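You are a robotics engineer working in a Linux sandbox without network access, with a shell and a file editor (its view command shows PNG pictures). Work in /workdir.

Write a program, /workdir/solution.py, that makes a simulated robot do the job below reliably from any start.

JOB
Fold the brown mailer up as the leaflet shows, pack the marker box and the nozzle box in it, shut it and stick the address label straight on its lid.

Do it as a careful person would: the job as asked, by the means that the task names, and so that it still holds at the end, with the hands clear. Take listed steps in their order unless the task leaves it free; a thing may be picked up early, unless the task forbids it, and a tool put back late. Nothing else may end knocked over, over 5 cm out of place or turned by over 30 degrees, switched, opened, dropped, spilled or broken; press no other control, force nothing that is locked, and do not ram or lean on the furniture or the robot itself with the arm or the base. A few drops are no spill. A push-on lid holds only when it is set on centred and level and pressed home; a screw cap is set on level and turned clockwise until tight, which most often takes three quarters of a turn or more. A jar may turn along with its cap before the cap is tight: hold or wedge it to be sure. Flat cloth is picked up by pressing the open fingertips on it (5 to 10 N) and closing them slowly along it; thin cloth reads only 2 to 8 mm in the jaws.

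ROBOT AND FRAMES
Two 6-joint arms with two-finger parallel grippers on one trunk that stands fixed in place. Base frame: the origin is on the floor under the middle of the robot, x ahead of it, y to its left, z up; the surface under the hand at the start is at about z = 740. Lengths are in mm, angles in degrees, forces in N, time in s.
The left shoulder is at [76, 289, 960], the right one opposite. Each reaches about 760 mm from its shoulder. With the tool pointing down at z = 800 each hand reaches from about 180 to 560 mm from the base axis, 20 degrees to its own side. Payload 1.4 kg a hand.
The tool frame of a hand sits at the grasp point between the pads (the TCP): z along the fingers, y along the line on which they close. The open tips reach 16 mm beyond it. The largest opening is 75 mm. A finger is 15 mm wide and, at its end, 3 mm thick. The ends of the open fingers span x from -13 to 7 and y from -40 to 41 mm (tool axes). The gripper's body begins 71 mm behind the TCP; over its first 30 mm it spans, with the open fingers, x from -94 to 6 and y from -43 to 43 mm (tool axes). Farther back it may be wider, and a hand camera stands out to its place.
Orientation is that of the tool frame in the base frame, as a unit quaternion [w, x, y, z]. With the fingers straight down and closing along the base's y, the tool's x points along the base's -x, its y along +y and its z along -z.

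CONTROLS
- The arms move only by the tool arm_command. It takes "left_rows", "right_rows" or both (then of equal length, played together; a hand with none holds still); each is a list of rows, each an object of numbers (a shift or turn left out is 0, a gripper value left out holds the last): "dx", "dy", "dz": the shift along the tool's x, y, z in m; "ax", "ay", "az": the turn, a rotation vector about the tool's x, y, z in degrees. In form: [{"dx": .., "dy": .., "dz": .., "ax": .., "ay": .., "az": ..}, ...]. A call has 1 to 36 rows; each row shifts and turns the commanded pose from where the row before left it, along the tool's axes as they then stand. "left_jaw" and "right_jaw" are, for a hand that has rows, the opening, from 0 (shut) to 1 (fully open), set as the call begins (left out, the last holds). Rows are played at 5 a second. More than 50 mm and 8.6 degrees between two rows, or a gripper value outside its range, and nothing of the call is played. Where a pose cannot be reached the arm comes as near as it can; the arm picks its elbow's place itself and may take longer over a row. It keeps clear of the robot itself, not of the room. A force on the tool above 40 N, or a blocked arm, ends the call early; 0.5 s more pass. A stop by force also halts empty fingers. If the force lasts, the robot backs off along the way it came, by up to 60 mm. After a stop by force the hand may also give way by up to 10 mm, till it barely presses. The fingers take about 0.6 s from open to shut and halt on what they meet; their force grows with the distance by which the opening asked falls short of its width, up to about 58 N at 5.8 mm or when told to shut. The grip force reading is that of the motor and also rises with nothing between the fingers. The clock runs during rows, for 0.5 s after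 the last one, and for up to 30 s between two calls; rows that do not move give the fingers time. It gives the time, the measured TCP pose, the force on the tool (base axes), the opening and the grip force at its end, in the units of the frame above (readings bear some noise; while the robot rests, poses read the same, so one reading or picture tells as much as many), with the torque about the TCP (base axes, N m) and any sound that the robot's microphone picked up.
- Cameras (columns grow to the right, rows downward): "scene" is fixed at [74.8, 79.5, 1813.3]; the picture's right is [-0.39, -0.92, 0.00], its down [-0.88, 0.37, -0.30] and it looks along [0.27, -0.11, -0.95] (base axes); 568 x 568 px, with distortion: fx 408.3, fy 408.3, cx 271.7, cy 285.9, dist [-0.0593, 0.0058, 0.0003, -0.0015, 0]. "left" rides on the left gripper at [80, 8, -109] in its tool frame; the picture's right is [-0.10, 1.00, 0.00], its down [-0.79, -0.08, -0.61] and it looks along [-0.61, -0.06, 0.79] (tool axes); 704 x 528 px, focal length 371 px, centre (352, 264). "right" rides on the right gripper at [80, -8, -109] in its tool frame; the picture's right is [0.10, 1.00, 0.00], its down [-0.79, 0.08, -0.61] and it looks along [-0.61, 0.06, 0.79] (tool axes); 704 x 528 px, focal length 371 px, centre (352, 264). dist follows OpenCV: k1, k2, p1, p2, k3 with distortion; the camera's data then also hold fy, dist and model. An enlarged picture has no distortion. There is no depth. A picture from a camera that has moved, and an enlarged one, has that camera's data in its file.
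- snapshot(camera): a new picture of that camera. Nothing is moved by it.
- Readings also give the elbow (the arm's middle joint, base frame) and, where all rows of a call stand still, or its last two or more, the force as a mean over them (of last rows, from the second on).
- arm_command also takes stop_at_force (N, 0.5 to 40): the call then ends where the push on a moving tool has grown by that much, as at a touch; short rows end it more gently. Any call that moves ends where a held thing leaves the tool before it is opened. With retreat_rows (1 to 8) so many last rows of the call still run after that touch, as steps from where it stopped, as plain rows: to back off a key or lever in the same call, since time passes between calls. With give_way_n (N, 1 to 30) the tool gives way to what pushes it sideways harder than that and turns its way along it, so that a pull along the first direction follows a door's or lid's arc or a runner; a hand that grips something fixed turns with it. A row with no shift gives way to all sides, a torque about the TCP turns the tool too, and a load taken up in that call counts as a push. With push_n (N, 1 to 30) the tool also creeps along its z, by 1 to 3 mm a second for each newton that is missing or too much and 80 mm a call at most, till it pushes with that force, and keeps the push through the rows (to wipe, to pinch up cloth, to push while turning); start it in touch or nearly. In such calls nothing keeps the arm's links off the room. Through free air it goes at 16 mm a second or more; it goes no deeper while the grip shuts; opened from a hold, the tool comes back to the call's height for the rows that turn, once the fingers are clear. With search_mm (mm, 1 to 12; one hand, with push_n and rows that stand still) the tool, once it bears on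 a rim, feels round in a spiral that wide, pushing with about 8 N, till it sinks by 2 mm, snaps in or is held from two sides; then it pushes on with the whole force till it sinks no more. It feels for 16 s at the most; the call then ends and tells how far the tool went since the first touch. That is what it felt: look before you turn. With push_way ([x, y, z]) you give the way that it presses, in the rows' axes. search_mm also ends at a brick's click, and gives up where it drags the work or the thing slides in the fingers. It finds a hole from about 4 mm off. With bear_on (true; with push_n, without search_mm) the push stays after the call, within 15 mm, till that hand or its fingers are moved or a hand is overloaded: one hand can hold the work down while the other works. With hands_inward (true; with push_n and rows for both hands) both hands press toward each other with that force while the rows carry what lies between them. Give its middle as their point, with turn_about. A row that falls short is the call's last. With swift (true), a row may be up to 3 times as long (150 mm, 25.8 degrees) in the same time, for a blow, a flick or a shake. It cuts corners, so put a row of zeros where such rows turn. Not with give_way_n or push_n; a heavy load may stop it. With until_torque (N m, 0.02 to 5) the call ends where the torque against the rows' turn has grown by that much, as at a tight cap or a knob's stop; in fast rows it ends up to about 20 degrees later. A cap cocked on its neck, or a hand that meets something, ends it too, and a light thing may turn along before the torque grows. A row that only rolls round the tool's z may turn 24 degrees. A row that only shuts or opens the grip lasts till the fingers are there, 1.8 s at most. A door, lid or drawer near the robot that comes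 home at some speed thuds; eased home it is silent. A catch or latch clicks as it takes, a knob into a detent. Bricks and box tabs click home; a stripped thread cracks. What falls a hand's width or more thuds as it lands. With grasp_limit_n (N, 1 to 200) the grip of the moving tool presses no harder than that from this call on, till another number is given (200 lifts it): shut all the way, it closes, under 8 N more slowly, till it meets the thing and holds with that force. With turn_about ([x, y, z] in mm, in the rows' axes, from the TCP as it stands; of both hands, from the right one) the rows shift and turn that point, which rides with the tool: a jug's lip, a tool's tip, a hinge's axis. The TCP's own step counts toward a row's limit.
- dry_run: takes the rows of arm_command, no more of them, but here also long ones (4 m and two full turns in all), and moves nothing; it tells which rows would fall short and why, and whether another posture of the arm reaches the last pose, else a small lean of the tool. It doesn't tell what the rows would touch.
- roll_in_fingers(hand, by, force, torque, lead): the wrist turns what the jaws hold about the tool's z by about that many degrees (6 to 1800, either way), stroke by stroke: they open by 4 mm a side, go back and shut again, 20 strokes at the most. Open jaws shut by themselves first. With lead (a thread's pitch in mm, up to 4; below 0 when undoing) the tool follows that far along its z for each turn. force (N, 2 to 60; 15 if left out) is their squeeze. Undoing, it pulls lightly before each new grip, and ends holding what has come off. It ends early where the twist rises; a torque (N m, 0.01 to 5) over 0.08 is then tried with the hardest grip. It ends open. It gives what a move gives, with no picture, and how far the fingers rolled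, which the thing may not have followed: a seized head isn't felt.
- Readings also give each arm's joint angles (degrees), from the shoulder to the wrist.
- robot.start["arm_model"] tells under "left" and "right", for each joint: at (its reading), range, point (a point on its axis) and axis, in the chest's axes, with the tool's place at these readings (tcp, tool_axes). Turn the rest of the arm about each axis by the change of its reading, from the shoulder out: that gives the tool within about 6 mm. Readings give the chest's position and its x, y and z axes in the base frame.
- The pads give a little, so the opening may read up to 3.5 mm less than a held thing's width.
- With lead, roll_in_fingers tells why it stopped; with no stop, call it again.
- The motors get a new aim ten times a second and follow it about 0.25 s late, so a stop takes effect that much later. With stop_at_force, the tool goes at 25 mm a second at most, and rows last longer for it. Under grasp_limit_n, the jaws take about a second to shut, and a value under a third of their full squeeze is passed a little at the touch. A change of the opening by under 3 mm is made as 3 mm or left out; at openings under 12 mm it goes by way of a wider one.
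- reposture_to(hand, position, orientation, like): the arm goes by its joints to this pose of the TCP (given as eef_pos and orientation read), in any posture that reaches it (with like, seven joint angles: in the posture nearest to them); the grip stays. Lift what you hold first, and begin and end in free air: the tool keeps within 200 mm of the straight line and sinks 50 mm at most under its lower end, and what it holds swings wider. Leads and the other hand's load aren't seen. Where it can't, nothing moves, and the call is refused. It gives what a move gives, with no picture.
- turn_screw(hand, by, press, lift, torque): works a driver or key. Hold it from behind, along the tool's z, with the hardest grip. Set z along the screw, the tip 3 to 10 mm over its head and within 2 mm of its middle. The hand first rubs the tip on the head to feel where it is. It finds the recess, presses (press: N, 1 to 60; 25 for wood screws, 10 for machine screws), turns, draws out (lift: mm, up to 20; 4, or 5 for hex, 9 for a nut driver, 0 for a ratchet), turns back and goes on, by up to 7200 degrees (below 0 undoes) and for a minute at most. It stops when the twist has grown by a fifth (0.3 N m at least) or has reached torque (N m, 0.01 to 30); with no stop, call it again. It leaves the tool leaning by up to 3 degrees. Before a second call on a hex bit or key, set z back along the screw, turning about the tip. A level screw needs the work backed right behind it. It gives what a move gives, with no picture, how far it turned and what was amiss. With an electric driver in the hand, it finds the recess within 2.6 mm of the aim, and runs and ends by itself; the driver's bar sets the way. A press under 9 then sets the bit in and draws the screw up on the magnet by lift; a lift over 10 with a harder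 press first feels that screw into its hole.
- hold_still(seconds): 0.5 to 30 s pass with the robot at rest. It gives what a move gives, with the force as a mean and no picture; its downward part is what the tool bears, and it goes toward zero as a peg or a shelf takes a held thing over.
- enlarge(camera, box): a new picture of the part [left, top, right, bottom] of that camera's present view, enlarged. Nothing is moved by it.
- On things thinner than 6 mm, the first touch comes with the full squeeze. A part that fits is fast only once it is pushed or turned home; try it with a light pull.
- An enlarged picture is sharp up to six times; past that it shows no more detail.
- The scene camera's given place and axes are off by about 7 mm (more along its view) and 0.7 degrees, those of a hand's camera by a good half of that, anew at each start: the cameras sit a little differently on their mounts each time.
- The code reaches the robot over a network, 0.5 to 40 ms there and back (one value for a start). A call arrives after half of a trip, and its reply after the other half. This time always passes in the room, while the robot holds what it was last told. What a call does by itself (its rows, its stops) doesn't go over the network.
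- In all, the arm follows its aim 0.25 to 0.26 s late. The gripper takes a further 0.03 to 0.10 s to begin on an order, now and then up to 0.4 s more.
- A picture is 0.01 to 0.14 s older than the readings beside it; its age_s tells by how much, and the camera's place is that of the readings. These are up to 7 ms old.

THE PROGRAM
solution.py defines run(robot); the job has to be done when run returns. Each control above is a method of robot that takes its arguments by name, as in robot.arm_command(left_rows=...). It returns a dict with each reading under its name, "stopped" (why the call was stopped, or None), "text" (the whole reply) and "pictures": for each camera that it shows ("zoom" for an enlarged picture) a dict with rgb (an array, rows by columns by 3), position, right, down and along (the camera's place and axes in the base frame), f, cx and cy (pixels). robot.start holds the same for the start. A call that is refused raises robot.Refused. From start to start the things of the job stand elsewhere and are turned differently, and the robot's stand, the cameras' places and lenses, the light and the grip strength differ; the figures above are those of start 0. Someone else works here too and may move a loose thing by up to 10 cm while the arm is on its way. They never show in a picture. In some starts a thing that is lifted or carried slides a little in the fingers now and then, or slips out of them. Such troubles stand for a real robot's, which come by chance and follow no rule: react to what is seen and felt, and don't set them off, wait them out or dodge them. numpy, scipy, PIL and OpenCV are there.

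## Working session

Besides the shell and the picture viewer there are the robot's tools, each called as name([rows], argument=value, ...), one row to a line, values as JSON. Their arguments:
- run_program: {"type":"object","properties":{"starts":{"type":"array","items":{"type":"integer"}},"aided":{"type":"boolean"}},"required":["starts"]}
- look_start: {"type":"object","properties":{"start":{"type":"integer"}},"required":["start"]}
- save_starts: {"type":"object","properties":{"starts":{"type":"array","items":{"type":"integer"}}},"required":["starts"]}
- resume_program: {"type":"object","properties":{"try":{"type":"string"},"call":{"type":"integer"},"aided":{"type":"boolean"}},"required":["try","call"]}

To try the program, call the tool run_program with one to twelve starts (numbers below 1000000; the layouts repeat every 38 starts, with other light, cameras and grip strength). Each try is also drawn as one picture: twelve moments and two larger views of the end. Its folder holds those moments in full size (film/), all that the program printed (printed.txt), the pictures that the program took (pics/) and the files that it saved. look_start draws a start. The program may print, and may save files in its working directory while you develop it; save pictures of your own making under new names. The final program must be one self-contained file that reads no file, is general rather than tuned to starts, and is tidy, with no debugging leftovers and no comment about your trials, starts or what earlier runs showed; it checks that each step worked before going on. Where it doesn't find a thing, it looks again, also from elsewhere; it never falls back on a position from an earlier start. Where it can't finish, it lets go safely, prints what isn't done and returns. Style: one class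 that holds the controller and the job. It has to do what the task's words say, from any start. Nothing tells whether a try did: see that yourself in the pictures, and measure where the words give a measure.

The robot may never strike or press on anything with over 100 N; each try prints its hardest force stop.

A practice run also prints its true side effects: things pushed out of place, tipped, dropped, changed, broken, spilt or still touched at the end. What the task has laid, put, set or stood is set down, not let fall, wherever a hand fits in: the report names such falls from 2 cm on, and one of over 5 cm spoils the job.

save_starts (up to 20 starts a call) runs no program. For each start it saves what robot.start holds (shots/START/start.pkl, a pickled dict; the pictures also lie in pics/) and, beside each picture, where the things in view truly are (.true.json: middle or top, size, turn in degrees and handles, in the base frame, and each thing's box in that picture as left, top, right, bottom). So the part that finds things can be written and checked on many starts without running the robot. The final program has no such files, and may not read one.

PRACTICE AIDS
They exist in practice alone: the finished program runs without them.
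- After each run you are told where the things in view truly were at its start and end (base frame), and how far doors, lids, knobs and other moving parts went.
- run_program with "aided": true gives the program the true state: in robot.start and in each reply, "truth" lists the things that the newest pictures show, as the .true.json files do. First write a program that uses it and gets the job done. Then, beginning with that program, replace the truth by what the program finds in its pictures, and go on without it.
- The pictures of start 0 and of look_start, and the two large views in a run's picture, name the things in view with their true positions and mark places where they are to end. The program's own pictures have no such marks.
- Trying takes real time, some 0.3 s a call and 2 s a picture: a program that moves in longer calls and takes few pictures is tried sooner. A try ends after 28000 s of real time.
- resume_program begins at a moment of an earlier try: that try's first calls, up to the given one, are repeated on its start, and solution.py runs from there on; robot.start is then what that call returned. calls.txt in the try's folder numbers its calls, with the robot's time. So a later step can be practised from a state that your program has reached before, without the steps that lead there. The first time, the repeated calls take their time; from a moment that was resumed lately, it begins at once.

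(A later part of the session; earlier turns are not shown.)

```bash
cd /workdir; cat w/ops.py w/job.py; cat solution.py
```

```text
from eye import *


class Ops(Eye):
    # ---- handling the mailer

    def finger(self, p, R, toward, jaw, force=O):
        """A waypoint that puts the pad of the finger on the side `toward` at p."""
        back = -np.sign(R[:, 1] @ toward) * R[:, 1] * jaw / 2
        return self.place(p + back, R, force, np.cross(-back, force))

    def verify(self):
        """Looks again with the hands close to the mailer, and gives up the move if the mailer has gone."""
        self.expect(self.look() < 20, 'the mailer has moved')

    def hold(self, h, p, jaw=75, lean=35, force=18, turn=0):
        """Presses the mailer down at p with both fingertips."""
        p, best = np.array([*p, 0.])[:3], (-99, np.eye(3))
        for more, round_by in ((0, 0), (9, 0), (15, -20), (0, -30), (-14, 0), (0, 30), (-14, -40), (15, -55)):
            out = heading((turn + round_by) * SIDE[h]) * SIDE[h]
            R = tilt(out, (-out, min(lean + more, 40)))
            low, high = (self.solve(h, self.M @ pose(P, R)) for P in (p, p + 35 * Z - 10 * out))
            room = -99 if low is None or high is None else self.clearance(h, low, jaw, ['fingers'])
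            best = (room, R) if room > best[0] + 4 else best
            if best[0] > 6:
                break
        R = best[1]
        self.travel(h, self.place(p + 35 * Z, R), jaw)
        self.verify()
        self.move(h, [self.place(p + 12 * Z, R)])
        self.settle(h, 2)
        self.move(h, [self.place(p + 5 * Z, R), self.place(p + 4 * Z, R, -force * Z)], 12)

    def bear(self, h, G, press=0, high=0):
        """Sends a hand that holds the mailer to G, raised by `high` or pressing the mailer down."""
        self.move(h, [self.place(G[:3, 3] + high * Z, G[:3, :3], -press * Z)], 8)

    def slide(self, name, M, h, turn):
        """Slides a thing to M under two fingertips, pushing on for as long as they lag."""
        if name in BOXES:
            self.hold(h, put(inv(self.M) @ self.where[name], 7 * Z), 30, 35, 6, turn)
        else:
            self.hold(h, (0, 8, 63 if self.angles['lid'] > 80 else 20 * len(self.packed)), 50 if self.packed else 75, 35, 9, turn)
        held, pressed = (M @ inv(self.where[name]) @ G for G in (self.tool(h, self.goal[h]), self.tool(h)))
        self.where[name], weight = M, self.load[h]
        for push in [weight.copy()] * 6:
            self.move(h, [(held, push.copy())], 10, 3)
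            lag, turn = (pressed - self.tool(h))[:2, 3], rotvec(pressed[:3, :3] @ self.tool(h)[:3, :3].T)[2]
            if np.linalg.norm(lag) < 3 and abs(turn) < 1:
                break
            push[[0, 1, 5]] = np.clip(push[[0, 1, 5]] + np.r_[.14 * lag, 80 * turn], [-8, -8, -500], [8, 8, 500])
        self.move(h, [(held, weight)], 10)
        self.lift(h)

    def peel(self, h, name, along, length, camera, holder, push=8, pull=3, side=0, lean=10, jaw=42):
        """Raises a flat flap by the friction of one pad on its edge, far enough for it to stay off the table."""
        u, top = PANELS[name].out, 44
        hinge = PANELS[name].hinge * [1, 1, 0] + along + (6 * np.sin(np.radians(side)) - 1) * Z

        def way(a, inward=0, up=0, out=0, high=0, leaning=None):
            R = tilt(camera, (-camera, side), (-u, lean + max(0, (leaning or a) - 12) * .55))
            G = self.finger(hinge + swung(u, a, length + out) + high * Z, R, u, jaw)[0]
            return G, self.place(O, R, swung(u, a, -inward, up))[1]

        self.travel(h, way(0, out=8, high=30), jaw)
        self.hold(OTHER[h], *holder)
        self.verify()
        self.move(h, [way(0, out=5, high=7)], 6)
        self.settle(h)
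        self.move(h, [way(0, 0, -1.5, 4), way(0, 0, -3, 4)], 3)
        self.move(h, [way(0, 4, -3), way(0, push, -3)], 5)
        self.move(h, [way(a, push * (1 - max(0, a - 20) / 80), pull * min(1, (a + 2) / 14)) for a in (0, 1, 2, 4, 7, 10, 14, 18, 24, 30, top)], 3)
        self.wait(4)
        self.move(h, [way(top * .7, 4, 1, leaning=top), way(top * .45, leaning=top), way(top * .45, out=15, leaning=top),
                      way(top * .45, out=15, high=35, leaning=top)], 8)
        self.angles[name] = 18.

    def fold(self, h, name, along, length, camera, holder, side, force):
        """Pushes a raised flap over as far as it goes, so that it springs back to about upright."""
        u, rest, top = PANELS[name].out, np.clip(self.angles[name], 12, 70), 145
        hinge = PANELS[name].hinge + along

        def way(a, inward=0, up=0, off=O):
            p = hinge + swung(u, a, length) + swung(u, max(a, 65), -13, -4)
            p[2] = max(p[2], 2.5 + 6 * np.sin(np.radians(side)))
            return self.place(p + off, tilt(camera, (-camera, side), (-u, np.interp(a, (30, 90), (20, 30)))), swung(u, a, -inward, up))

        self.travel(h, way(rest, off=14 * u + 30 * Z), 0)
        if holder:
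            self.hold(OTHER[h], *holder)
        self.verify()
        self.move(h, [way(rest, off=12 * u)], 8)
        self.settle(h, 1.5)
        self.move(h, [way(rest), way(rest, 3 * (rest < 40))] +
                  [way(a, np.interp(a, (20, 60), (force, 0)), .8 * force) for a in np.arange(rest + 4, 60, 8)], 5)
        for a in np.linspace(72, top, 6):
            self.move(h, [way(a, 0, force)], 6)
            force = np.clip(force + .15 * (self.meant(h) - self.at(h))[:3, 3] @ swung(u, a, 0, 1), 1, 12)
        self.wait(8)
        self.move(h, [way(top - 75 * t, 0, force * (1 - t)) for t in (.2, .4, .6, .8, 1)] + [way(top - 75, off=8 * u + 40 * Z)], 10)
        self.angles[name] = 83.

    def front_wall(self, h):
        u = SIDE[h] * X
        if self.angles['front wall'] < 9:
            self.peel(h, 'front wall', 40 * u, 64.8, u, (25 * u + 30 * Y, 30, 40, 25, 35))
            self.lift(OTHER[h])
        self.fold(h, 'front wall', 68 * u, 64.8, u, (28 * Y - 15 * u, 40, 40, 20, 20), 25, 4.5)

    def back_ear(self, h):
        name, holder = f'{h} back ear', (45 * Y, 75, 25, 22)
        if self.angles[name] < 9:
            self.peel(h, name, 82 * Y, 52.1, -Y, holder, 7.5, 2, 10, 16, 28)
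            holder = None
        self.fold(h, name, 84 * Y, 52.1, -Y, holder, 12, 2.5)

    def front_ear(self, side, h):
        """Pinches an ear of the upright front wall from above and twists it in."""
        g, name = SIDE[side], f'{side} front ear'
        rest = np.clip(self.angles[name], 0, 70)
        skew = max(0, 20 - rest)

        def way(ear, wall=86, high=0, skew=0):
            up = swung(-Y, wall, 1)
            p = np.array([g * 89.9, -56.4, MID]) + up * (38 + high) + rot(up * g * ear) @ X * g * 28
            return self.place(p, frame(-up, rot(up * g * (ear + skew)) @ X * -g))

        self.hold(OTHER[h], (-SIDE[h] * 165, 5), force=15)
        self.travel(h, way(rest, self.angles['front wall'], 50, skew), 32)
        self.verify()
        self.move(h, [way(rest, self.angles['front wall'], 0, skew)], 10)
        self.settle(h, 1.5)
        self.pinch(h, name, 25)
        self.move(h, [way(a) for a in np.linspace(rest + skew, 150, 14)], turn=5)
        self.wait(8)
        self.move(h, [way(a) for a in (135, 120, 105, 90, 85)])
        self.grip(h, 25)
        self.move(h, [way(85, high=55)])
        self.angles[name] = 85.

    def pinch(self, h, name, limit=200, least=1.):
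        self.expect(self.grip(h, 0, limit) > least, f'the {h} hand missed the {name}')

    def swing(self, h, keep=False):
        """Turns the back wall up by an ear, as far as the wrist goes. Unless it is kept, it is let spring back."""
        g, name, rest = SIDE[h], f'{h} back ear', np.clip(self.angles['back wall'], 0, 88)
        slant = 42 if keep else min(rest, 42)
        top = 48 + slant

        def way(b, press=0, high=0):
            F = folded(np.eye(4), {'back wall': b, name: self.angles[name]})[name]
            z, x = F[:3, :3] @ heading(slant * g) * -g, F[:3, :3] @ rot(Z * slant * g) @ -Y
            p = put(F, [g * (89.9 + 22), 56.4 + 26, MID]) - z * high
            return self.place(p, frame(z, x), -press * Z, X * press * (56.6 + p[1]))

        self.travel(h, way(rest, high=55), 26)
        self.verify()
        self.move(h, [way(rest)], 10)
        self.settle(h, 1.5)
        self.pinch(h, name)
        self.move(h, [way(b, min(3, .2 * (b - rest)) if rest < 5 else 2 * (b - rest) / (top - rest)) for b in np.linspace(rest, top, 10)[1:]], turn=3)
        self.angles['back wall'] = top
        if not keep:
            self.wait(8)
            self.angles['back wall'] = end = max(rest, .65 * (top - 13))
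            self.move(h, [way(b, 2 * (b - end) / (top - end)) for b in np.linspace(top, end, 5)[1:]], turn=4)
            self.grip(h, 26)
            self.move(h, [way(end, high=55)])

    def back_wall(self, h):
        """Creases the back wall, stroke by stroke, till it stays well up."""
        self.hold(OTHER[h], (-30 * SIDE[h], -10), 50, 30, 15)
        for _ in range(5):
            if self.angles['back wall'] < 39:
                self.swing(h)
                self.look('back wall')

    def side_wall(self, h):
        """Locks a side wall. The other hand holds the back wall up by its ear, or the mailer by the wall that is locked."""
        g = OTHER[h]
        if g in self.locked:
            self.travel(g, self.astride(g, 90), 34)
            self.verify()
            self.move(g, [self.astride(g, 45), self.astride(g, 22)], 10)
            self.settle(g, 2)
            self.pinch(g, f'{g} wall', least=4)
        else:
            self.swing(g, True)
        self.roll(h, 28 if g in self.locked else 36)

    def astride(self, h, z, press=0):
        """A waypoint with the fingers on both sides of a rolled wall, and the palm on its top when z is low."""
        R = tilt(-Y, (Y, 46))
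        return self.place(90 * SIDE[h] * X + 28 * Y + z * Z, R, -press * Z, np.cross(R @ [6, 0, -87], -press * Z))

    def roll(self, h, high, jaw=50):
        """Raises a side wall, rolls it over the ears and presses its tabs home, while the other hand holds the mailer."""
        g = OTHER[h]
        u, held = SIDE[h] * X, self.meant(g)
        hinge = 93.2 * u + MID * Z

        def way(p, lean, force=O, jaw=jaw, side=38, y=6):
            return self.finger(p + y * Y, tilt(-Y, (Y, side), (-u, lean)), -u, jaw, force)

        def rising(a, force=1.5, off=O, jaw=jaw):
            lean = np.interp(a, (10, 60), (30, 20))
            p = hinge + swung(u, a, 135) + swung(u, max(a, 85 - lean), -np.interp(a, (20, 90), (17, 28)), -4)
            return way(p + off, lean, swung(u, a, 0, force), jaw, np.interp(a, (10, 70), (8, 38)), np.interp(a, (15, 60), (20, 6)))

        self.travel(h, rising(9, 0, 20 * u + 35 * Z, 0), 0)
        self.bear(g, held, high=high)
        self.move(h, [rising(9, 0, 15 * u, 0)], 8)
        self.settle(h, 1.5)
        self.move(h, [rising(9, 0, jaw=0), rising(18, 1, jaw=0)], 6)
        self.bear(g, held, 8)
        self.move(h, [rising(a, jaw=0) for a in np.linspace(24, 60, 6)], 8)
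        for width in np.linspace(14, jaw, 3):
            self.jaw[h] = width
            self.move(h, [rising(60, jaw=width)] * 2, 8)
        self.move(h, [rising(a) for a in (70, 80, 90)], 8)
        top = hinge + 65 * Z - 3 * u
        self.move(h, [way(top + swung(u, a, 42, -4), 20, swung(u, a, 0, 3)) for a in (105, 130, 155, 180)] +
                  [way(hinge - 45 * u + z * Z, lean, -3 * Z, side=side, y=y) for z, lean, side, y in ((50, 12, 40, 10), (36, 6, 43, 16), (26, 3, 46, 22))], 8)
        self.jaw[h] = 13
        self.move(h, [self.astride(h, 26)] * 2, 4, grasp_limit_n=200)
        self.heard = ''
        for press in (14, 18, 22):
            self.move(h, [self.astride(h, 16, 3), self.astride(h, 14, press)], 5)
            self.grip(h, 0, 35)
            self.grip(h, 17)
            if self.heard.count('click') >= 2:
                break
        self.move(h, [self.astride(h, 20)], 8)
        self.expect('click' in self.heard, f'the {h} wall did not click home')
        self.locked += (h,)
        self.angles.update({f'{h} {name}': 90. for name in ('outer wall', 'wall top', 'inner wall', 'front ear', 'back ear')})
        self.angles.update({'front wall': 90., 'back wall': 90.})
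from lid import *


class Job(Lid):
    # ---- the job

    def room(self, M, points):
        """Free room round these points of the mailer, were it to stand at M."""
        P = put(M, points)
        feet = P[(points[:, 2] < 5) & (np.abs(points[:, 0]) < 95)]
        return min(feet[:, 0].min() - self.table[0] - 15, *(box_gap(P, 0, (F, np.maximum(half, 10))) for F, half in self.obstacles(['mailer'])))

    def slides(self, name, M):
        """The ways in which a hand could slide a thing to M."""
        turns = range(-150, -29, 15) if name in BOXES else (-75, -60, -90) if self.locked else (-75, -40, 0, 35)
        ways = [('slide', name, M, h, turn) for h in sorted(HANDS, key=lambda h: SIDE[h] * (M + self.where[name])[1, 3]) for turn in turns]
        return (way for way in ways if self.rehearse(self.M, (*BOXES, 'board') * (name in BOXES), *way) > 0)

    def arrange(self, ways, touching):
        """The first of these ways that is open where the mailer stands; else a way to slide it to where one is."""
        points = rims_of(bodies('mailer', np.eye(4), self.angles))[0, ::2]
        here, best = self.room(self.M, points), (0, None)
        for way in ways * bool(here > -2):
            if self.rehearse(self.M, touching, *way) > 0:
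                return way
        spots = [(x, y, yaw) for x in range(350, 491, 15) for y in range(-240, 121, 15) for yaw in range(-125, -54, 5)]
        spots.sort(key=lambda p: np.linalg.norm((np.array(p) - (395, 0, -90)) * (1.5, .6, 4)))
        tried = np.zeros((1, 3))
        for spot in spots:
            M = flat(*spot)
            room = self.room(M, points)
            if room > best[0] and np.linalg.norm((tried - spot) * (1, .6, 3), axis=1).min() > 16 + len(tried) / 5:
                tried = np.r_[tried, [spot]]
                if min(self.room(between(self.M, M, t), points) for t in np.linspace(0, 1, 9)) > min(0, here) - 6:
                    room = min(room, max(self.rehearse(M, touching, *way) for way in ways))
                    if room > best[0] and (way := next(self.slides('mailer', M), None)):
                        best = room, way
            if best[0] > 10 - len(tried) / 6 and best[1] or len(tried) > 100:
                break
        self.expect(best[1], 'there is no place for the mailer')
        return best[1]

    def packings(self, name):
        """The ways to pack a box; or, if no hand reaches it as it lies, a way to turn it toward the nearer shoulder."""
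        ways = [('pack', name, h, lean, end) for h in HANDS for lean in (10, 20, 0, 30) for end in (1, -1)
                if all(self.solve(h, self.grasp(name, lean, end, high)) is not None for high in (0, 80))]
        if ways:
            return ways[:4]
        B = self.where[name]
        away = unit((B[:3, 3] - self.arm['left' if B[1, 3] > 0 else 'right'].points[1]) * [1, 1, 0])
        turn = (np.degrees(np.arctan2(away[1], away[0])) - yaw_of(B) + 90) % 180 - 90
        return [next(self.slides(name, pose(-15 * away) @ B @ flat(0, 0, np.clip(turn, -50, 50), 0)), ('slide', name, B, 'left', 0))]

    def withdraw(self):
        """Lets go, draws the hands back along their fingers and parks them."""
        for h in sorted(HANDS, key=lambda h: np.linalg.norm(self.load[h])):
            if self.clearance(h, self.goal[h], self.jaw[h]) < 10:
                if self.jaw[h] == 0 and self.reading[h + '_width'] > 1:
                    self.grip(h, min(75, self.reading[h + '_width'] + 14))
                way = unit(.5 * Z - self.meant(h)[:3, 2])
                self.lift(h, 60, way if self.rehearse(self.M, (), 'lift', h, 60, way) > -99 else Z)
        for h in sorted(HANDS, key=lambda h: -self.tool(h)[2, 3]):
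            self.park(h)

    def steps(self):
        """The steps that are not done: the name of each, the hinges that it turns, and the ways to do it."""
        angle, both = self.angles, ('right', 'left')
        if not self.locked:
            if angle['front wall'] < 72:
                yield 'raise the front wall', ['front wall'], [('front_wall', h) for h in both]
            for h in both:
                if angle[f'{h} back ear'] < 72:
                    yield f'fold the {h} back ear', [f'{h} back ear'], [('back_ear', h)]
            for h in both:
                if angle[f'{h} front ear'] < 72:
                    yield f'fold the {h} front ear', [f'{h} front ear', 'front wall'], [('front_ear', h, g) for g in (h, OTHER[h])]
            if angle['back wall'] < 38:
                yield 'raise the back wall', ['back wall'], [('back_wall', h) for h in both]
        for count in range(len(self.locked), 2):
            hinges = [f'{h} {name}' for h in HANDS if h not in self.locked for name in ('outer wall', 'wall top', 'inner wall')]
            yield f"lock the {('first', 'second')[count]} side wall", ['back wall'] + hinges, [('side_wall', h) for h in HANDS if h not in self.locked]
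        for name in BOXES:
            if name not in self.packed:
                yield f'pack the {name}', [], self.packings(name)
        if angle['lid'] < 84:
            for h in both:
                if angle[f'{h} wing'] < 80:
                    yield f'fold the {h} wing', [f'{h} wing'], [('wing', h)]
            if angle['tuck flap'] < 25:
                yield 'crease the tuck flap', ['tuck flap'], [('crease', h) for h in both]
            yield 'shut the lid', ['lid'], [('shut', h) for h in both]
        if not self.labelled:
            yield 'stick the label on', [], [('label', 'right', end, lean) for lean in (55, 46) for end in (1, -1)]

    def prepare(self):
        for h in HANDS:
            self.park(h)
        self.discover('mailer', 'leaflet')
        for h in HANDS:
            self.park(h)
        self.calibrate()
        self.discover('leaflet', 'label', *BOXES, 'board', least=2)
        self.where['feeder'] = self.where['label']

    def step(self, name, hinges, ways):
        """Tries a step, or what has to go before it. Tells what was tried."""
        action = ways[0][0]
        try:
            action, *arguments = self.arrange(ways, ('label', 'feeder') if action == 'label' else (*BOXES, 'board') * (action in ('pack', 'slide')))
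            getattr(self, action)(*arguments)
        except RuntimeError as trouble:
            print(f'Trouble while trying to {name}: {trouble}.')
        self.withdraw()
        self.look(*hinges * (action != 'slide'))
        return action

    def work(self):
        tries = []
        while step := next(self.steps(), None):
            tries.append((step[0], self.step(*step)))
            if tries.count(tries[-1]) > 4:
                return
import os; os.environ['OPENBLAS_NUM_THREADS']='1'
import sys; sys.path.insert(0,'/workdir/w')
from job import *
from dev import *
cv2.setNumThreads(1)
class J(Dev,Job): verbose=True; limit=700; until='back wall'
def run(robot): J.main(robot)
```

```bash
cd /workdir; cat w/lid.py; for s in 0 13; do echo "#### $s"; cut -c1-200 runs/061_start$s/log.txt | head -60; done
```

```text
from ops import *


class Lid(Ops):
    def grasp(self, name, lean, end, high):
        camera = end * self.where[name][:3, 0]
        return pose(self.where[name][:3, 3] + (high - 5) * Z, tilt(camera, (-camera, lean)))

    def pack(self, name, h, lean, end):
        """Takes a box by its long sides and lays it in the mailer, on what is there already."""
        u, floor = SIDE[h] * X, 2 * MID + 20 * len(self.packed)

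        def taking(high):
            return self.grasp(name, lean, end, high), FREE

        def laying(p, press=0):
            return self.place(p, tilt(u, (-u, lean), (Y, 7)), -press * Z)

        self.travel(h, taking(70), 75)
        self.locate(name, [h])
        self.move(h, [taking(25)])
        self.settle(h, 1.5)
        self.move(h, [taking(0)], 8)
        self.pinch(h, name, 20, 38)
        self.move(h, [taking(45), laying(190 * u - 20 * Y + 90 * Z)])
        self.expect(self.reading[h + '_width'] > 38, f'the {name} has slipped out')
        self.look()
        self.move(h, [laying(190 * u - 20 * Y + 90 * Z), laying([0, -12, 90])])
        self.settle(h, 1.5)
        self.expect(self.reading[h + '_width'] > 38, f'the {name} has slipped out')
        self.move(h, [laying([0, -2, floor + 20]), laying([0, -2, floor + 8], 2)], 8)
        self.grip(h, 57)
        self.move(h, [laying([0, -14, 90])], 10)
        self.where[name] = self.M @ pose([0, -2, floor + 10])
        self.locate(name, [h])
        del self.where[name]
        self.packed += (name,)

    def wing(self, h):
        """Pushes a wing of the upright lid round from behind as far as it goes, while the other hand holds the tray down."""
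        u, name = SIDE[h] * X, f'{h} wing'
        rest = np.clip(self.angles[name], 0, 75)

        def way(a, push=0, off=0, high=0):
            along, behind = rot(-SIDE[h] * a * Z) @ u, rot(-SIDE[h] * a * Z) @ Y
            p = 82.3 * u + (56.4 - 1.5 * push * behind[1]) * Y + (112 + high) * Z + 40 * along + (6 + off) * behind
            R = tilt(heading(-90 - 20 * SIDE[h]), (Y, np.interp(a, (0, 75, 150), (-10, 10, 46))), (-u, 52))
            return self.place(p, R, -push * behind)

        self.hold(OTHER[h], -10 * u - 5 * Y + 43 * Z, 0, 35, 15, -68)
        self.travel(h, way(rest, off=16, high=20), 0)
        self.verify()
        self.move(h, [way(rest, off=10)], 8)
        self.settle(h, 1.5)
        self.move(h, [way(rest, 1)] + [way(a, 3 if 50 < a < 120 else 4) for a in np.linspace(rest + 10, 155, 11)], 6)
        self.wait(8)
        self.move(h, [way(a, 4 * (a - 80) / 75) for a in (140, 120, 100, 80)] + [way(80, off=20)], 10)
        self.angles[name] = 90.

    def crease(self, h, top=75):
        """Pinches the tuck flap and turns it forward."""
        u, rest = SIDE[h] * X, np.clip(self.angles['tuck flap'], 0, 30)

        def way(t, back=0, press=0):
            F = folded(np.eye(4), {'back wall': 90, 'tuck flap': t})['tuck flap']
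            R = F[:3, :3] @ frame(rot(Z * -SIDE[h] * 35) @ -Y, u)
            return self.place(put(F, 40 * u + (231 + 18) * Y + MID * Z) - back * R[:, 2], R, press * (-Z - .3 * Y))

        self.travel(h, way(rest, 60), 36)
        self.verify()
        self.move(h, [way(rest, 50)])
        self.settle(h, 1.5)
        self.move(h, [way(rest)], 10)
        self.pinch(h, 'tuck flap', 30)
        self.move(h, [way(t, 0, 6) for t in np.linspace(rest, top, 9)], turn=4)
        self.wait(8)
        self.angles['tuck flap'] = rest = .65 * (top - 13)
        self.move(h, [way(t, 0, 6 * (t - rest) / (top - rest)) for t in np.linspace(top, rest, 4)[1:]])
        self.grip(h, 26)
        self.move(h, [way(rest, 60)])

    def shut(self, h):
        """Combs the tuck flap down, takes it and the lid between the fingers, steers it behind the front wall and presses the lid home."""
        u, rest = SIDE[h] * X, self.angles['tuck flap']

        def comb(t, push=0, high=0):
            lid = np.interp(t, (25, 65, 90, 125), (0, 6, 6, 0))
            F = folded(np.eye(4), {'back wall': 90, 'lid': lid, 'tuck flap': t})['tuck flap']
            R = tilt(u, (-u, 30), (Y, np.interp(t, (37, 125), (12, 0))))
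            return self.finger(put(F, 20 * u + (231 + 44) * Y) + high * Z, R, -Y, 66, push * F[:3, 2])

        def corner(lid, press, lean, depth=36):
            F = folded(np.eye(4), {'back wall': 90, 'lid': lid})['lid']
            R = tilt(u, (-u, np.interp(lid, (0, 60), (30, 15))), (Y, lean))
            return self.finger(put(F, 20 * u + (231 - depth) * Y), R, Y, self.jaw[h], np.interp(lid, (0, 15, 25), (0, 1.5, 0)) * F[:3, 2] - press * Z)

        self.travel(h, comb(rest, high=25), 66)
        self.verify()
        self.move(h, [comb(rest, high=22)])
        self.settle(h, 1.5)
        self.move(h, [comb(rest)] + [comb(t, np.interp(t, (rest, 100), (0, 3.5))) for t in np.linspace(rest, 115, 7)[1:]], 8)
        self.jaw[h] = 38
        self.move(h, [corner(0, 4, -8)], 6, grasp_limit_n=200)
        self.move(h, [corner(a, np.interp(a, (15, 30, 50), (5, 3, 2)), .65 * a - 8) for a in (8, 16, 25, 36, 48, 60, 70)], 15, 8)
        for a, self.jaw[h], lean in ((74, 42, 32), (76, 50, 24), (78, 60, 16), (80, 72, 10)):
            self.move(h, [corner(a, 3.5, lean, 32)], 15, 8)
        self.move(h, [corner(a, press, 6, 28) for a, press in ((86, 4), (90, 8), (90, 14))], 5)
        self.wait(8)
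        self.lift(h, 50)
        self.angles.update({'lid': 90., 'tuck flap': 90.})

    def label(self, h, end, lean):
        """Peels the label off its feeder by its free end and rolls it onto the lid, far end first."""
        g = OTHER[h]

        def taking(y, z):
            R = tilt(end * X, (Y, lean))
            return self.where['label'] @ pose(y * Y + z * Z + swung(Y, lean, self.jaw[h] / 2), R), FREE

        def laying(n, high=0):
            p = np.array([22, .34 * n - 23, 66.5 + .75 * n + high])
            return self.place(p + swung(Y, lean - 9, self.jaw[h] / 2), tilt(end * X, (Y, lean - 9)))

        def pressing(y, z, force=0):
            return self.place([22, y, z], tilt(-SIDE[h] * X, (SIDE[h] * X, 28)), -force * Z)

        self.jaw[h] = 40
        self.travel(h, taking(-60, 40))
        self.locate('label', ['scene', h])
        self.move(h, [taking(-53, 5), taking(-46, -14)], 10)
        self.settle(h)
        self.move(h, [taking(-30, -14), taking(-29, 2), taking(-21, 4)], 3)
        for self.jaw[h] in (27, 14):
            self.move(h, [taking(-21, 4)], 4)
        self.jaw[h] = 0
        self.move(h, [taking(-21, 4)] * 4, 2, grasp_limit_n=6)
        self.pinch(h, 'label', 6, .2)
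        self.move(h, [taking(.23 * n - 21, .64 * n) for n in (20, 35, 50, 64)] + [taking(-6, 80)], 4)
        self.expect(self.reading[h + '_width'] > .2, 'the label has slipped out')
        self.move(h, [laying(67, 45)])
        self.travel(g, pressing(28, 150), 0)
        self.look()
        self.move(h, [laying(67, 45), laying(67, 12)], 8)
        self.settle(h)
        self.move(h, [laying(n) for n in (64, 45, 25, 8)], 4)
        self.move(g, [pressing(25, 80)])
        self.settle(g)
        self.move(g, [pressing(25, 70), pressing(25, 68, 8)], 6)
        self.jaw[h] = 14
        self.move(h, [laying(8)] * 2)
        self.move(h, [self.place(np.array([22, -70, 76]) + swung(Y, lean - 9, 7), tilt(end * X, (Y, lean - 9)))], 5)
        self.labelled = True
        self.lift(h, 50)
        self.lift(g, 20)
#### 0
discover 5 m [ 392. -160.] -122  l [612. 257.] -90 
cal 45 M [ 393.5 -142. ] -120 table [223. 826.] res [3.2 3.1 3.  2.1] 20 tips 1.1
discover 54 l [601. 280.] -89  l [ 479. -470.] -66 (-1,-5,-0.0) mb [380. 376.] -134 (1,-1,-0.1) nb [440. 316.] -135 (-0,-1,-0.2) b [409. 344.] -135 
== 55 raise the front wall t=103 real=170 cpu=18
  way front_wall left 1s
  look 60 hold slr moved 0 M(393,-142,-120) err (-0,0,-0.0) 0.85/245  0.2s
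     61 hold 30 r at [-24.4  27.7  11.2] lag [-0.6  2.3  0.8] w 30.4
     66 hold 32 r at [-16.8  25.8  -1.7] lag [-8.2  4.2  5.7] w 30.4
  look 69 peel slr moved 0 M(393,-141,-120) err (-0,0,-0.0) 0.72/200  0.2s
     70 peel 68 l at [ -41.1 -107.4    8.4] lag [1.1 1.9 1.3] w 42.1
     75 peel 70 l at [ -40.6 -109.9   -0.5] lag [0.6 5.4 3.1] w 41.7
     76 peel 71 l at [-38.8 -96.5   3. ] lag [-1.2 -4.1 -0.3] w 42.5
     77 peel 72 l at [-35.2 -56.   69.6] lag [ -4.8 -28.4 -15.9] w 42.1
     79 peel 74 l at [ -40.2 -113.8   70.4] lag [0.2 0.9 0.4] w 42.1
     80 lift 259 r at [-25.4  30.   44.6] lag [ 0.5  0.  -0.6] w 30.4
  look 85 hold slr moved 1 M(394,-141,-120) err (-0,-1,-0.1) 0.77/264 fw 18/0 0.2s
     86 hold 30 r at [17.5 25.  10.5] lag [-2.5  3.   1.5] w 39.8
     90 hold 32 r at [22.  24.   0.5] lag [-7.   4.   3.5] w 39.4
  look 96 fold slr moved 0 M(394,-141,-120) err (-0,-1,-0.1) 0.64/202 0.63/200 fw 18/0 1.2s
     97 fold 92 l at [ -68.9 -132.     5.4] lag [0.9 3.9 2.5] w 0.0
     102 fold 94 l at [-65.9 -61.2  65.8] lag [ -2.1 -31.5 -25.4] w 0.0
     103 fold 97 l at [-66.3 -40.2  81.8] lag [ -1.7 -36.1 -32.3] w 0.0
     104 fold 97 l at [-68.8 -56.8  58. ] lag [ 0.8 -6.7 -5.1] w 0.0
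     105 fold 97 l at [-68.  -46.6  56.1] lag [ 0.  -3.6 -3.1] w 0.0
     106 fold 97 l at [-68.1 -35.2  50.8] lag [ 0.1 -2.3 -1. ] w 0.0
     107 fold 97 l at [-69.1 -26.1  43.3] lag [1.1 0.3 0.1] w 0.0
     108 fold 97 l at [-70.1 -20.1  31. ] lag [2.1 3.8 3.4] w 0.0
     110 fold 100 l at [-68.3 -86.9  88.6] lag [0.3 1.  0.2] w 0.0
     111 lift 259 r at [41.1 37.6 58. ] lag [-0.4 -0.4 -0.5] w 39.8
  look 116 step slr moved 1 M(393,-142,-120) err (1,-1,-0.1) 0.78/364 fw 0/0 0.4s
== 117 raise the front wall t=191 real=299 cpu=21
  way front_wall left 1s
  look 122 hold slr moved 1 M(394,-141,-120) err (0,-0,-0.1) 0.90/261  0.2s
     123 hold 30 r at [-24.4  27.7  11.2] lag [-0.6  2.3  0.8] w 30.0
     126 hold 32 r at [-17.6  29.2  -1.1] lag [-7.4  0.8  5.1] w 30.0
  look 129 peel slr moved 0 M(394,-141,-120) err (-0,-0,-0.0) 0.72/203  0.2s
     130 peel 68 l at [ -41.7 -109.6    7.8] lag [1.7 4.1 1.9] w 42.1
     135 peel 70 l at [ -41.2 -110.8   -0.3] lag [1.1 6.2 3. ] w 41.7
     136 peel 71 l at [-39.8 -96.8   1.8] lag [-0.2 -3.8  0.8] w 42.5
     137 peel 72 l at [-35.6 -56.8  70. ] lag [ -4.4 -27.6 -16.3] w 42.1
     139 peel 74 l at [ -40.3 -114.4   71.2] lag [ 0.3  1.5 -0.4] w 42.1
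     140 lift 259 r at [-24.5  31.9  44.3] lag [-0.4 -1.8 -0.3] w 30.0
  look 145 hold slr moved 1 M(394,-141,-120) err (-0,-0,-0.2) 0.78/264 fw 18/0 0.2s
     146 hold 30 r at [16.6 26.2 11.6] lag [-1.6  1.8  0.4] w 40.2
     149 hold 32 r at [22.1 25.1  0.3] lag [-7.1  2.9  3.7] w 40.2
  look 155 fold slr moved 0 M(394,-141,-120) err (-1,-0,-0.1) 0.65/205 0.64/201 fw 18/0 1.2s
     156 fold 92 l at [ -68.9 -133.     6.9] lag [0.9 4.9 1. ] w 0.0
     161 fold 94 l at [-65.6 -61.2  67.3] lag [ -2.4 -31.5 -26.9] w 0.0
     162 fold 97 l at [-66.8 -39.3  83.5] lag [ -1.2 -36.9 -34. ] w 0.0
     163 fold 97 l at [-69.  -57.4  58.6] lag [ 1.  -6.  -5.7] w 0.0
     164 fold 97 l at [-68.1 -46.3  57.2] lag [ 0.1 -4.  -4.2] w 0.0
     165 fold 97 l at [-68.5 -35.7  51.1] lag [ 0.5 -1.7 -1.3] w 0.0
     166 fold 97 l at [-69.6 -27.1  42.5] lag [1.6 1.2 0.9] w 0.0
     167 fold 97 l at [-69.7 -19.2  31.4] lag [1.7 2.9 3. ] w 0.0
     169 fold 100 l at [-68.7 -86.4  90.2] lag [ 0.7  0.6 -1.5] w 0.0
     170 lift 259 r at [39.7 37.7 57.5] lag [ 1.  -0.4  0. ] w 40.2
  look 174 step sr moved 1 M(394,-141,-120) err (0,-0,-0.1) 0.81/353 fw 0/0 0.2s
== 175 GAVE UP t=278 real=463 cpu=24
#### 13
discover 5 m [278. 105.] -102  l [548. 419.] -93 
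cal 45 M [283.6 108.7] -103 table [163. 775.] res [5.9 4.  3.9 2.4] 19 tips 1.2
discover 54 l [547. 413.] -90  l [ 412. -279.] -61 (-1,4,-0.5) mb [343. 503.] -118 (-3,2,0.7) nb [410. 451.] -118 (-17,1,0.2) b [380. 484.] -118 
== 55 raise the front wall t=100 real=166 cpu=17
  way slide mailer (395,45,-95) left -75 2s
  look 59 hold slr moved 0 M(283,108,-102) err (-0,-0,-0.1) 0.79/291  0.2s
     60 hold 30 l at [-1.8  1.9 11.2] lag [1.8 6.1 0.8] w 75.0
     65 hold 32 l at [-3.7 -2.3  0.4] lag [ 3.7 10.3  3.6] w 75.0
  >> 66 stopped in row 4 (left hand): the force on the tool passed its limit at 40 N (the readings are from after the stop); the commanded pose is now the measured one
  PRINT Trouble while trying to raise the front wall: the left arm was stopped: stopped in row 4 (left hand): the force on the tool passed its limit at 40 N (the readings are from after the stop); the
     67 lift 259 l at [ -74.9 -128.4   59.2] lag [ 1.2  1.3 -1.2] w 75.0
  look 75 step slr moved 143 M(284,109,-102) err (-0,-0,-0.1) 0.03/14 0.73/324  1.4s
== 76 raise the front wall t=120 real=211 cpu=21
  way slide mailer (395,45,-95) left -75 2s
  look 80 hold slr moved 1 M(284,108,-102) err (0,-0,-0.1) 0.77/284  0.2s
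     81 hold 30 l at [-2.5  4.1 10.7] lag [2.5 3.9 1.3] w 75.0
     84 hold 32 l at [-3.4 -0.8  0.2] lag [3.4 8.8 3.8] w 74.9
  >> 85 stopped in row 4 (left hand): the force on the tool passed its limit at 40 N (the readings are from after the stop); the commanded pose is now the measured one
  PRINT Trouble while trying to raise the front wall: the left arm was stopped: stopped in row 4 (left hand): the force on the tool passed its limit at 40 N (the readings are from after the stop); the
     86 lift 259 l at [ -74.8 -125.    55.1] lag [2.  1.2 3.2] w 75.0
  look 94 step slr moved 141 M(286,108,-102) err (-1,-0,-0.1) 0.03/14 0.75/328  1.3s
== 95 raise the front wall t=139 real=245 cpu=25
  way slide mailer (395,45,-95) left -75 2s
  look 99 hold slr moved 0 M(286,108,-102) err (-1,-0,-0.1) 0.78/289  0.2s
     100 hold 30 l at [ 0.3  3.  11. ] lag [-0.3  5.   1. ] w 75.0
     104 hold 32 l at [-3.2  0.1  0.4] lag [3.2 7.9 3.6] w 74.9
  >> 105 stopped in row 5 (left hand): the force on the tool passed its limit at 40 N (the readings are from after the stop); the commanded pose is now the measured one
  PRINT Trouble while trying to raise the front wall: the left arm was stopped: stopped in row 5 (left hand): the force on the tool passed its limit at 40 N (the readings are from after the stop); the
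     106 lift 259 l at [ -73.5 -119.8   54.8] lag [2.5 1.8 3.4] w 75.0
  look 114 step slr moved 138 M(289,108,-102) err (-1,-0,-0.1) 0.03/12 0.78/349  1.0s
== 115 GAVE UP t=158 real=277 cpu=29
```

```bash
cd /workdir; for s in 6 19 24; do echo "#### $s"; grep -E "^cal|way|hold 3|peel 7[012]|peel 68|slide|>>" runs/061_start$s/log.txt | cut -c1-150 | head -24; done; ls runs | tr '\n' ' '; grep -h -i -E "hold|peel" runs/032*/printed.txt | head -20
```

```text
#### 6
cal 49 M [ 451.5 -170.1] -108 table [ 259. 1100.] res [3.5 3.5 2.9 2.3] 20 tips 1.0
  way front_wall left 1s
     65 hold 30 r at [-25.5  27.9  11.5] lag [0.5 2.1 0.5] w 30.5
     68 hold 32 r at [-20.3  27.7  -1.7] lag [-4.7  2.3  5.7] w 30.5
     71 peel 68 l at [ -40.8 -107.4   10.2] lag [ 0.8  1.8 -0.6] w 42.0
     76 peel 70 l at [ -39.7 -108.9   -0.1] lag [-0.3  4.4  2.8] w 42.0
     77 peel 71 l at [-39.9 -96.7   2.6] lag [-0.1 -3.8  0. ] w 42.7
     78 peel 72 l at [-36.1 -62.8  51.3] lag [ -3.9 -21.6   2.5] w 42.0
     87 hold 30 r at [15.7 27.3 12.1] lag [-0.7  0.7 -0.1] w 40.3
     88 hold 32 r at [19.4 22.5 -0.4] lag [-4.4  5.5  4.4] w 40.3
  way front_wall left 0s
     116 hold 30 r at [-25.5  29.   12.4] lag [ 0.5  1.  -0.4] w 30.2
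     117 hold 32 r at [-20.   25.8  -2.3] lag [-5.   4.2  6.3] w 30.2
     120 peel 68 l at [ -40.2 -112.3   -0.2] lag [0.2 6.8 9.9] w 42.0
     125 peel 70 l at [ -37.8 -110.    -1.1] lag [-2.2  5.5  3.8] w 42.0
     126 peel 71 l at [-37.  -97.    1.4] lag [-3.  -3.5  1.2] w 42.7
     127 peel 72 l at [-33.6 -60.9  55.4] lag [ -6.4 -23.5  -1.6] w 42.0
     136 hold 30 r at [14.8 26.5 12.1] lag [ 0.2  1.5 -0.1] w 40.3
     137 hold 32 r at [19.2 22.7  0. ] lag [-4.2  5.3  4. ] w 40.3
#### 19
cal 45 M [424.1 -13.4] -123 table [ 265. 1100.] res [2.9 2.7 2.6 2.1] 20 tips 1.4
  way slide mailer (425,-15,-90) right -75 1s
     60 hold 30 r at [-1.1  6.2 12.5] lag [ 1.1  1.8 -0.5] w 75.0
     63 hold 32 r at [3.8 4.7 1.3] lag [-3.8  3.3  2.7] w 74.8
     64 slide 47 r at [3.  3.3 2.3] lag [-3.   4.7  1.7] w 75.0
     65 slide 47 r at [3.1 3.3 2.1] lag [-3.1  4.7  1.9] w 75.0
     66 slide 52 r at [3.1 3.3 2. ] lag [-3.1  4.7  2. ] w 75.0
  way slide mailer (425,-15,-90) right -75 1s
     80 hold 30 r at [-0.1  7.4 12.6] lag [ 0.1  0.6 -0.6] w 75.0
     81 hold 32 r at [3.1 4.5 1.2] lag [-3.1  3.5  2.8] w 74.8
     82 slide 47 r at [2.4 1.4 2. ] lag [-2.4  6.6  2. ] w 75.0
     83 slide 47 r at [2.4 1.8 2.2] lag [-2.4  6.2  1.8] w 75.0
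     84 slide 52 r at [2.6 1.8 1.8] lag [-2.7  6.2  2.2] w 75.0
  way slide mailer (425,-15,-90) right -75 1s
     98 hold 30 r at [-0.9  4.3 11. ] lag [0.9 3.7 1. ] w 75.0
     100 hold 32 r at [3.6 4.2 1.4] lag [-3.6  3.8  2.6] w 74.8
     101 slide 47 r at [2.4 4.4 2. ] lag [-2.4  3.6  2. ] w 75.0
     102 slide 47 r at [2.9 4.8 1.7] lag [-2.9  3.2  2.3] w 75.0
     103 slide 52 r at [3.  5.1 1.8] lag [-3.   2.9  2.2] w 75.0
#### 24
cal 45 M [450.5  -3.6] -51 table [ 304. 1100.] res [3.7 3.5 3.1 2.4] 20 tips 1.3
  way slide mailer (455,0,-90) right -75 1s
     60 hold 30 r at [-2.2  6.8 10.9] lag [2.2 1.2 1.1] w 75.0
     63 hold 32 r at [1.5 3.6 2.2] lag [-1.5  4.4  1.8] w 74.9
     64 slide 47 r at [0.7 0.3 2.7] lag [-0.7  7.7  1.3] w 74.9
     65 slide 47 r at [0.5 1.4 3. ] lag [-0.5  6.6  1. ] w 75.0
     66 slide 52 r at [1.1 0.7 2.3] lag [-1.1  7.3  1.7] w 75.0
  way slide mailer (455,0,-90) right -75 1s
     81 hold 30 r at [-2.8  6.4 10. ] lag [2.8 1.6 2. ] w 75.0
     85 hold 32 r at [1.  4.2 2.2] lag [-1.   3.8  1.8] w 74.9
     86 slide 47 r at [ 1.6 -1.4  2.7] lag [-1.6  9.4  1.3] w 75.0
     87 slide 47 r at [ 1.  -0.   3.3] lag [-1.   8.   0.7] w 74.9
     88 slide 47 r at [1.  0.4 3.3] lag [-1.   7.6  0.7] w 74.9
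     89 slide 47 r at [1.6 1.9 3. ] lag [-1.6  6.1  1. ] w 74.9
     90 slide 52 r at [1.8 0.8 2.4] lag [-1.8  7.1  1.6] w 74.9
  way slide mailer (455,0,-90) right -75 1s
     102 hold 30 r at [-2.8  5.3 11.3] lag [2.8 2.7 0.7] w 75.0
     105 hold 32 r at [1.1 2.6 2.1] lag [-1.1  5.4  1.9] w 74.9
     106 slide 47 r at [0.2 1.2 2.8] lag [-0.2  6.8  1.2] w 75.0
     107 slide 47 r at [0.2 2.2 3.1] lag [-0.2  5.8  0.9] w 74.9
     108 slide 52 r at [-0.4  1.5  2.6] lag [0.4 6.5 1.4] w 74.9
003_start1 004_start5 005_start35 005_start5 006_start5 007_start5 008_start6 009_start5 010_start5 011_start35 012_start35 013_start35 014_start35 015_start35 016_start35 017_start35 018_start35 019_start35 020_start35 021_start35 022_start35 023_start35 024_start35 025_start35 026_start35 027_start35 028_start35 029_start35 030_start35 031_start35 032_start35 033_start35 034_start35 035_start35 036_start35 037_start35 038_start35 039_start35 040_start35 041_start35 042_start35 043_start35 044_start35 045_start35 046_start35 047_start35 048_start35 049_start35 050_start35 051_start35 052_start35 053_start35 054_start35 055_start35 056_start35 057_start35 058_start35 059_start35 060_start19 060_start22 060_start32 060_start35 060_start4 060_start6 061_start0 061_start13 061_start19 061_start24 061_start35 061_start6 109 peeled fw=16 rbe=26 | M (array([0., 1., 1.]), -90.0, 0)
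== MARK peeled 111
```

```bash
cd /workdir; ls w_old dev t; cat runs/032*/solution.py | head -60; cat runs/032*/printed.txt | head -50 | cut -c1-200
```

```text
dev:
__pycache__
base.py
core.py
geom.py
job.py
lay.py
mont.py
rect0.py
stub.py
vis.py

t:
a.py
feas.py
plan.py
top.py

w_old:
__pycache__
ctl.py
dev.py
geo.py
label.py
lid.py
ops.py
opt.py
stub.py
import sys; sys.path.insert(0,'/workdir/dev')
from job import *
def run(robot):
    s=Job.resume(robot,'030_start35',80)
    s.park('right'); s.park('left'); s.see()
    s.peel('right',(40,-56.4),-Y,64.8,X,top=42,first=lambda:s.hold('left',(25,30),jaw=30,deg=40,f=25,az=35),dbg=True); s.see()
    s.mark('peeled')
85  rbe=26 | M (array([0., 0., 2.]), -90.0, 0)
97 land r tip [  43.1 -108.6    2. ] err [ 3.1 -4.1 -0.6] F [-2.5  0.5  4.9] lag [-0.3  1.6  0.3 -0.8 -0.9  0.1]
98 slide r tip [ 40.6 -98.8   3. ] err [0.6 1.8 0.3] F [ 2.7 -5.6  2.7] lag [-0.9  1.  -0.9 -3.6  2.2 -1.2]
99 pre r tip [ 40.6 -97.1   3.6] err [0.6 3.5 1. ] F [-0.9 -5.8  0.3] lag [-1.5 -0.8 -1.6 -6.7  5.2 -2.1]
100 up r tip [ 40.5 -95.8  14.7] err [0.5 3.7 0.8] F [ 0.8 -7.1 -3.1] lag [-1.6 -1.7 -2.1 -6.   6.6 -2.1]
101  fw=9 rbe=26 | M (array([0., 0., 1.]), -90.0, 0)
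102 up r tip [ 40.5 -93.9  29.5] err [ 0.5  1.6 -1.8] F [-0.2 -6.9 -2.1] lag [-0.9 -1.6 -0.6 -6.1  6.7 -1.7]
103  fw=20 rbe=26 | M (array([0., 1., 2.]), -90.0, 0)
104 up r tip [ 40.5 -88.8  45.9] err [ 0.5 -3.  -5.8] F [-1.8 -2.9 -1.8] lag [-0.6 -1.4 -0.3 -4.   5.4 -1.1]
105  fw=34 rbe=26 | M (array([0., 1., 2.]), -90.0, 0)
109 peeled fw=16 rbe=26 | M (array([0., 1., 1.]), -90.0, 0)
110  fw=16 rbe=26 | M (array([0., 1., 1.]), -90.0, 0)
== MARK peeled 111
```

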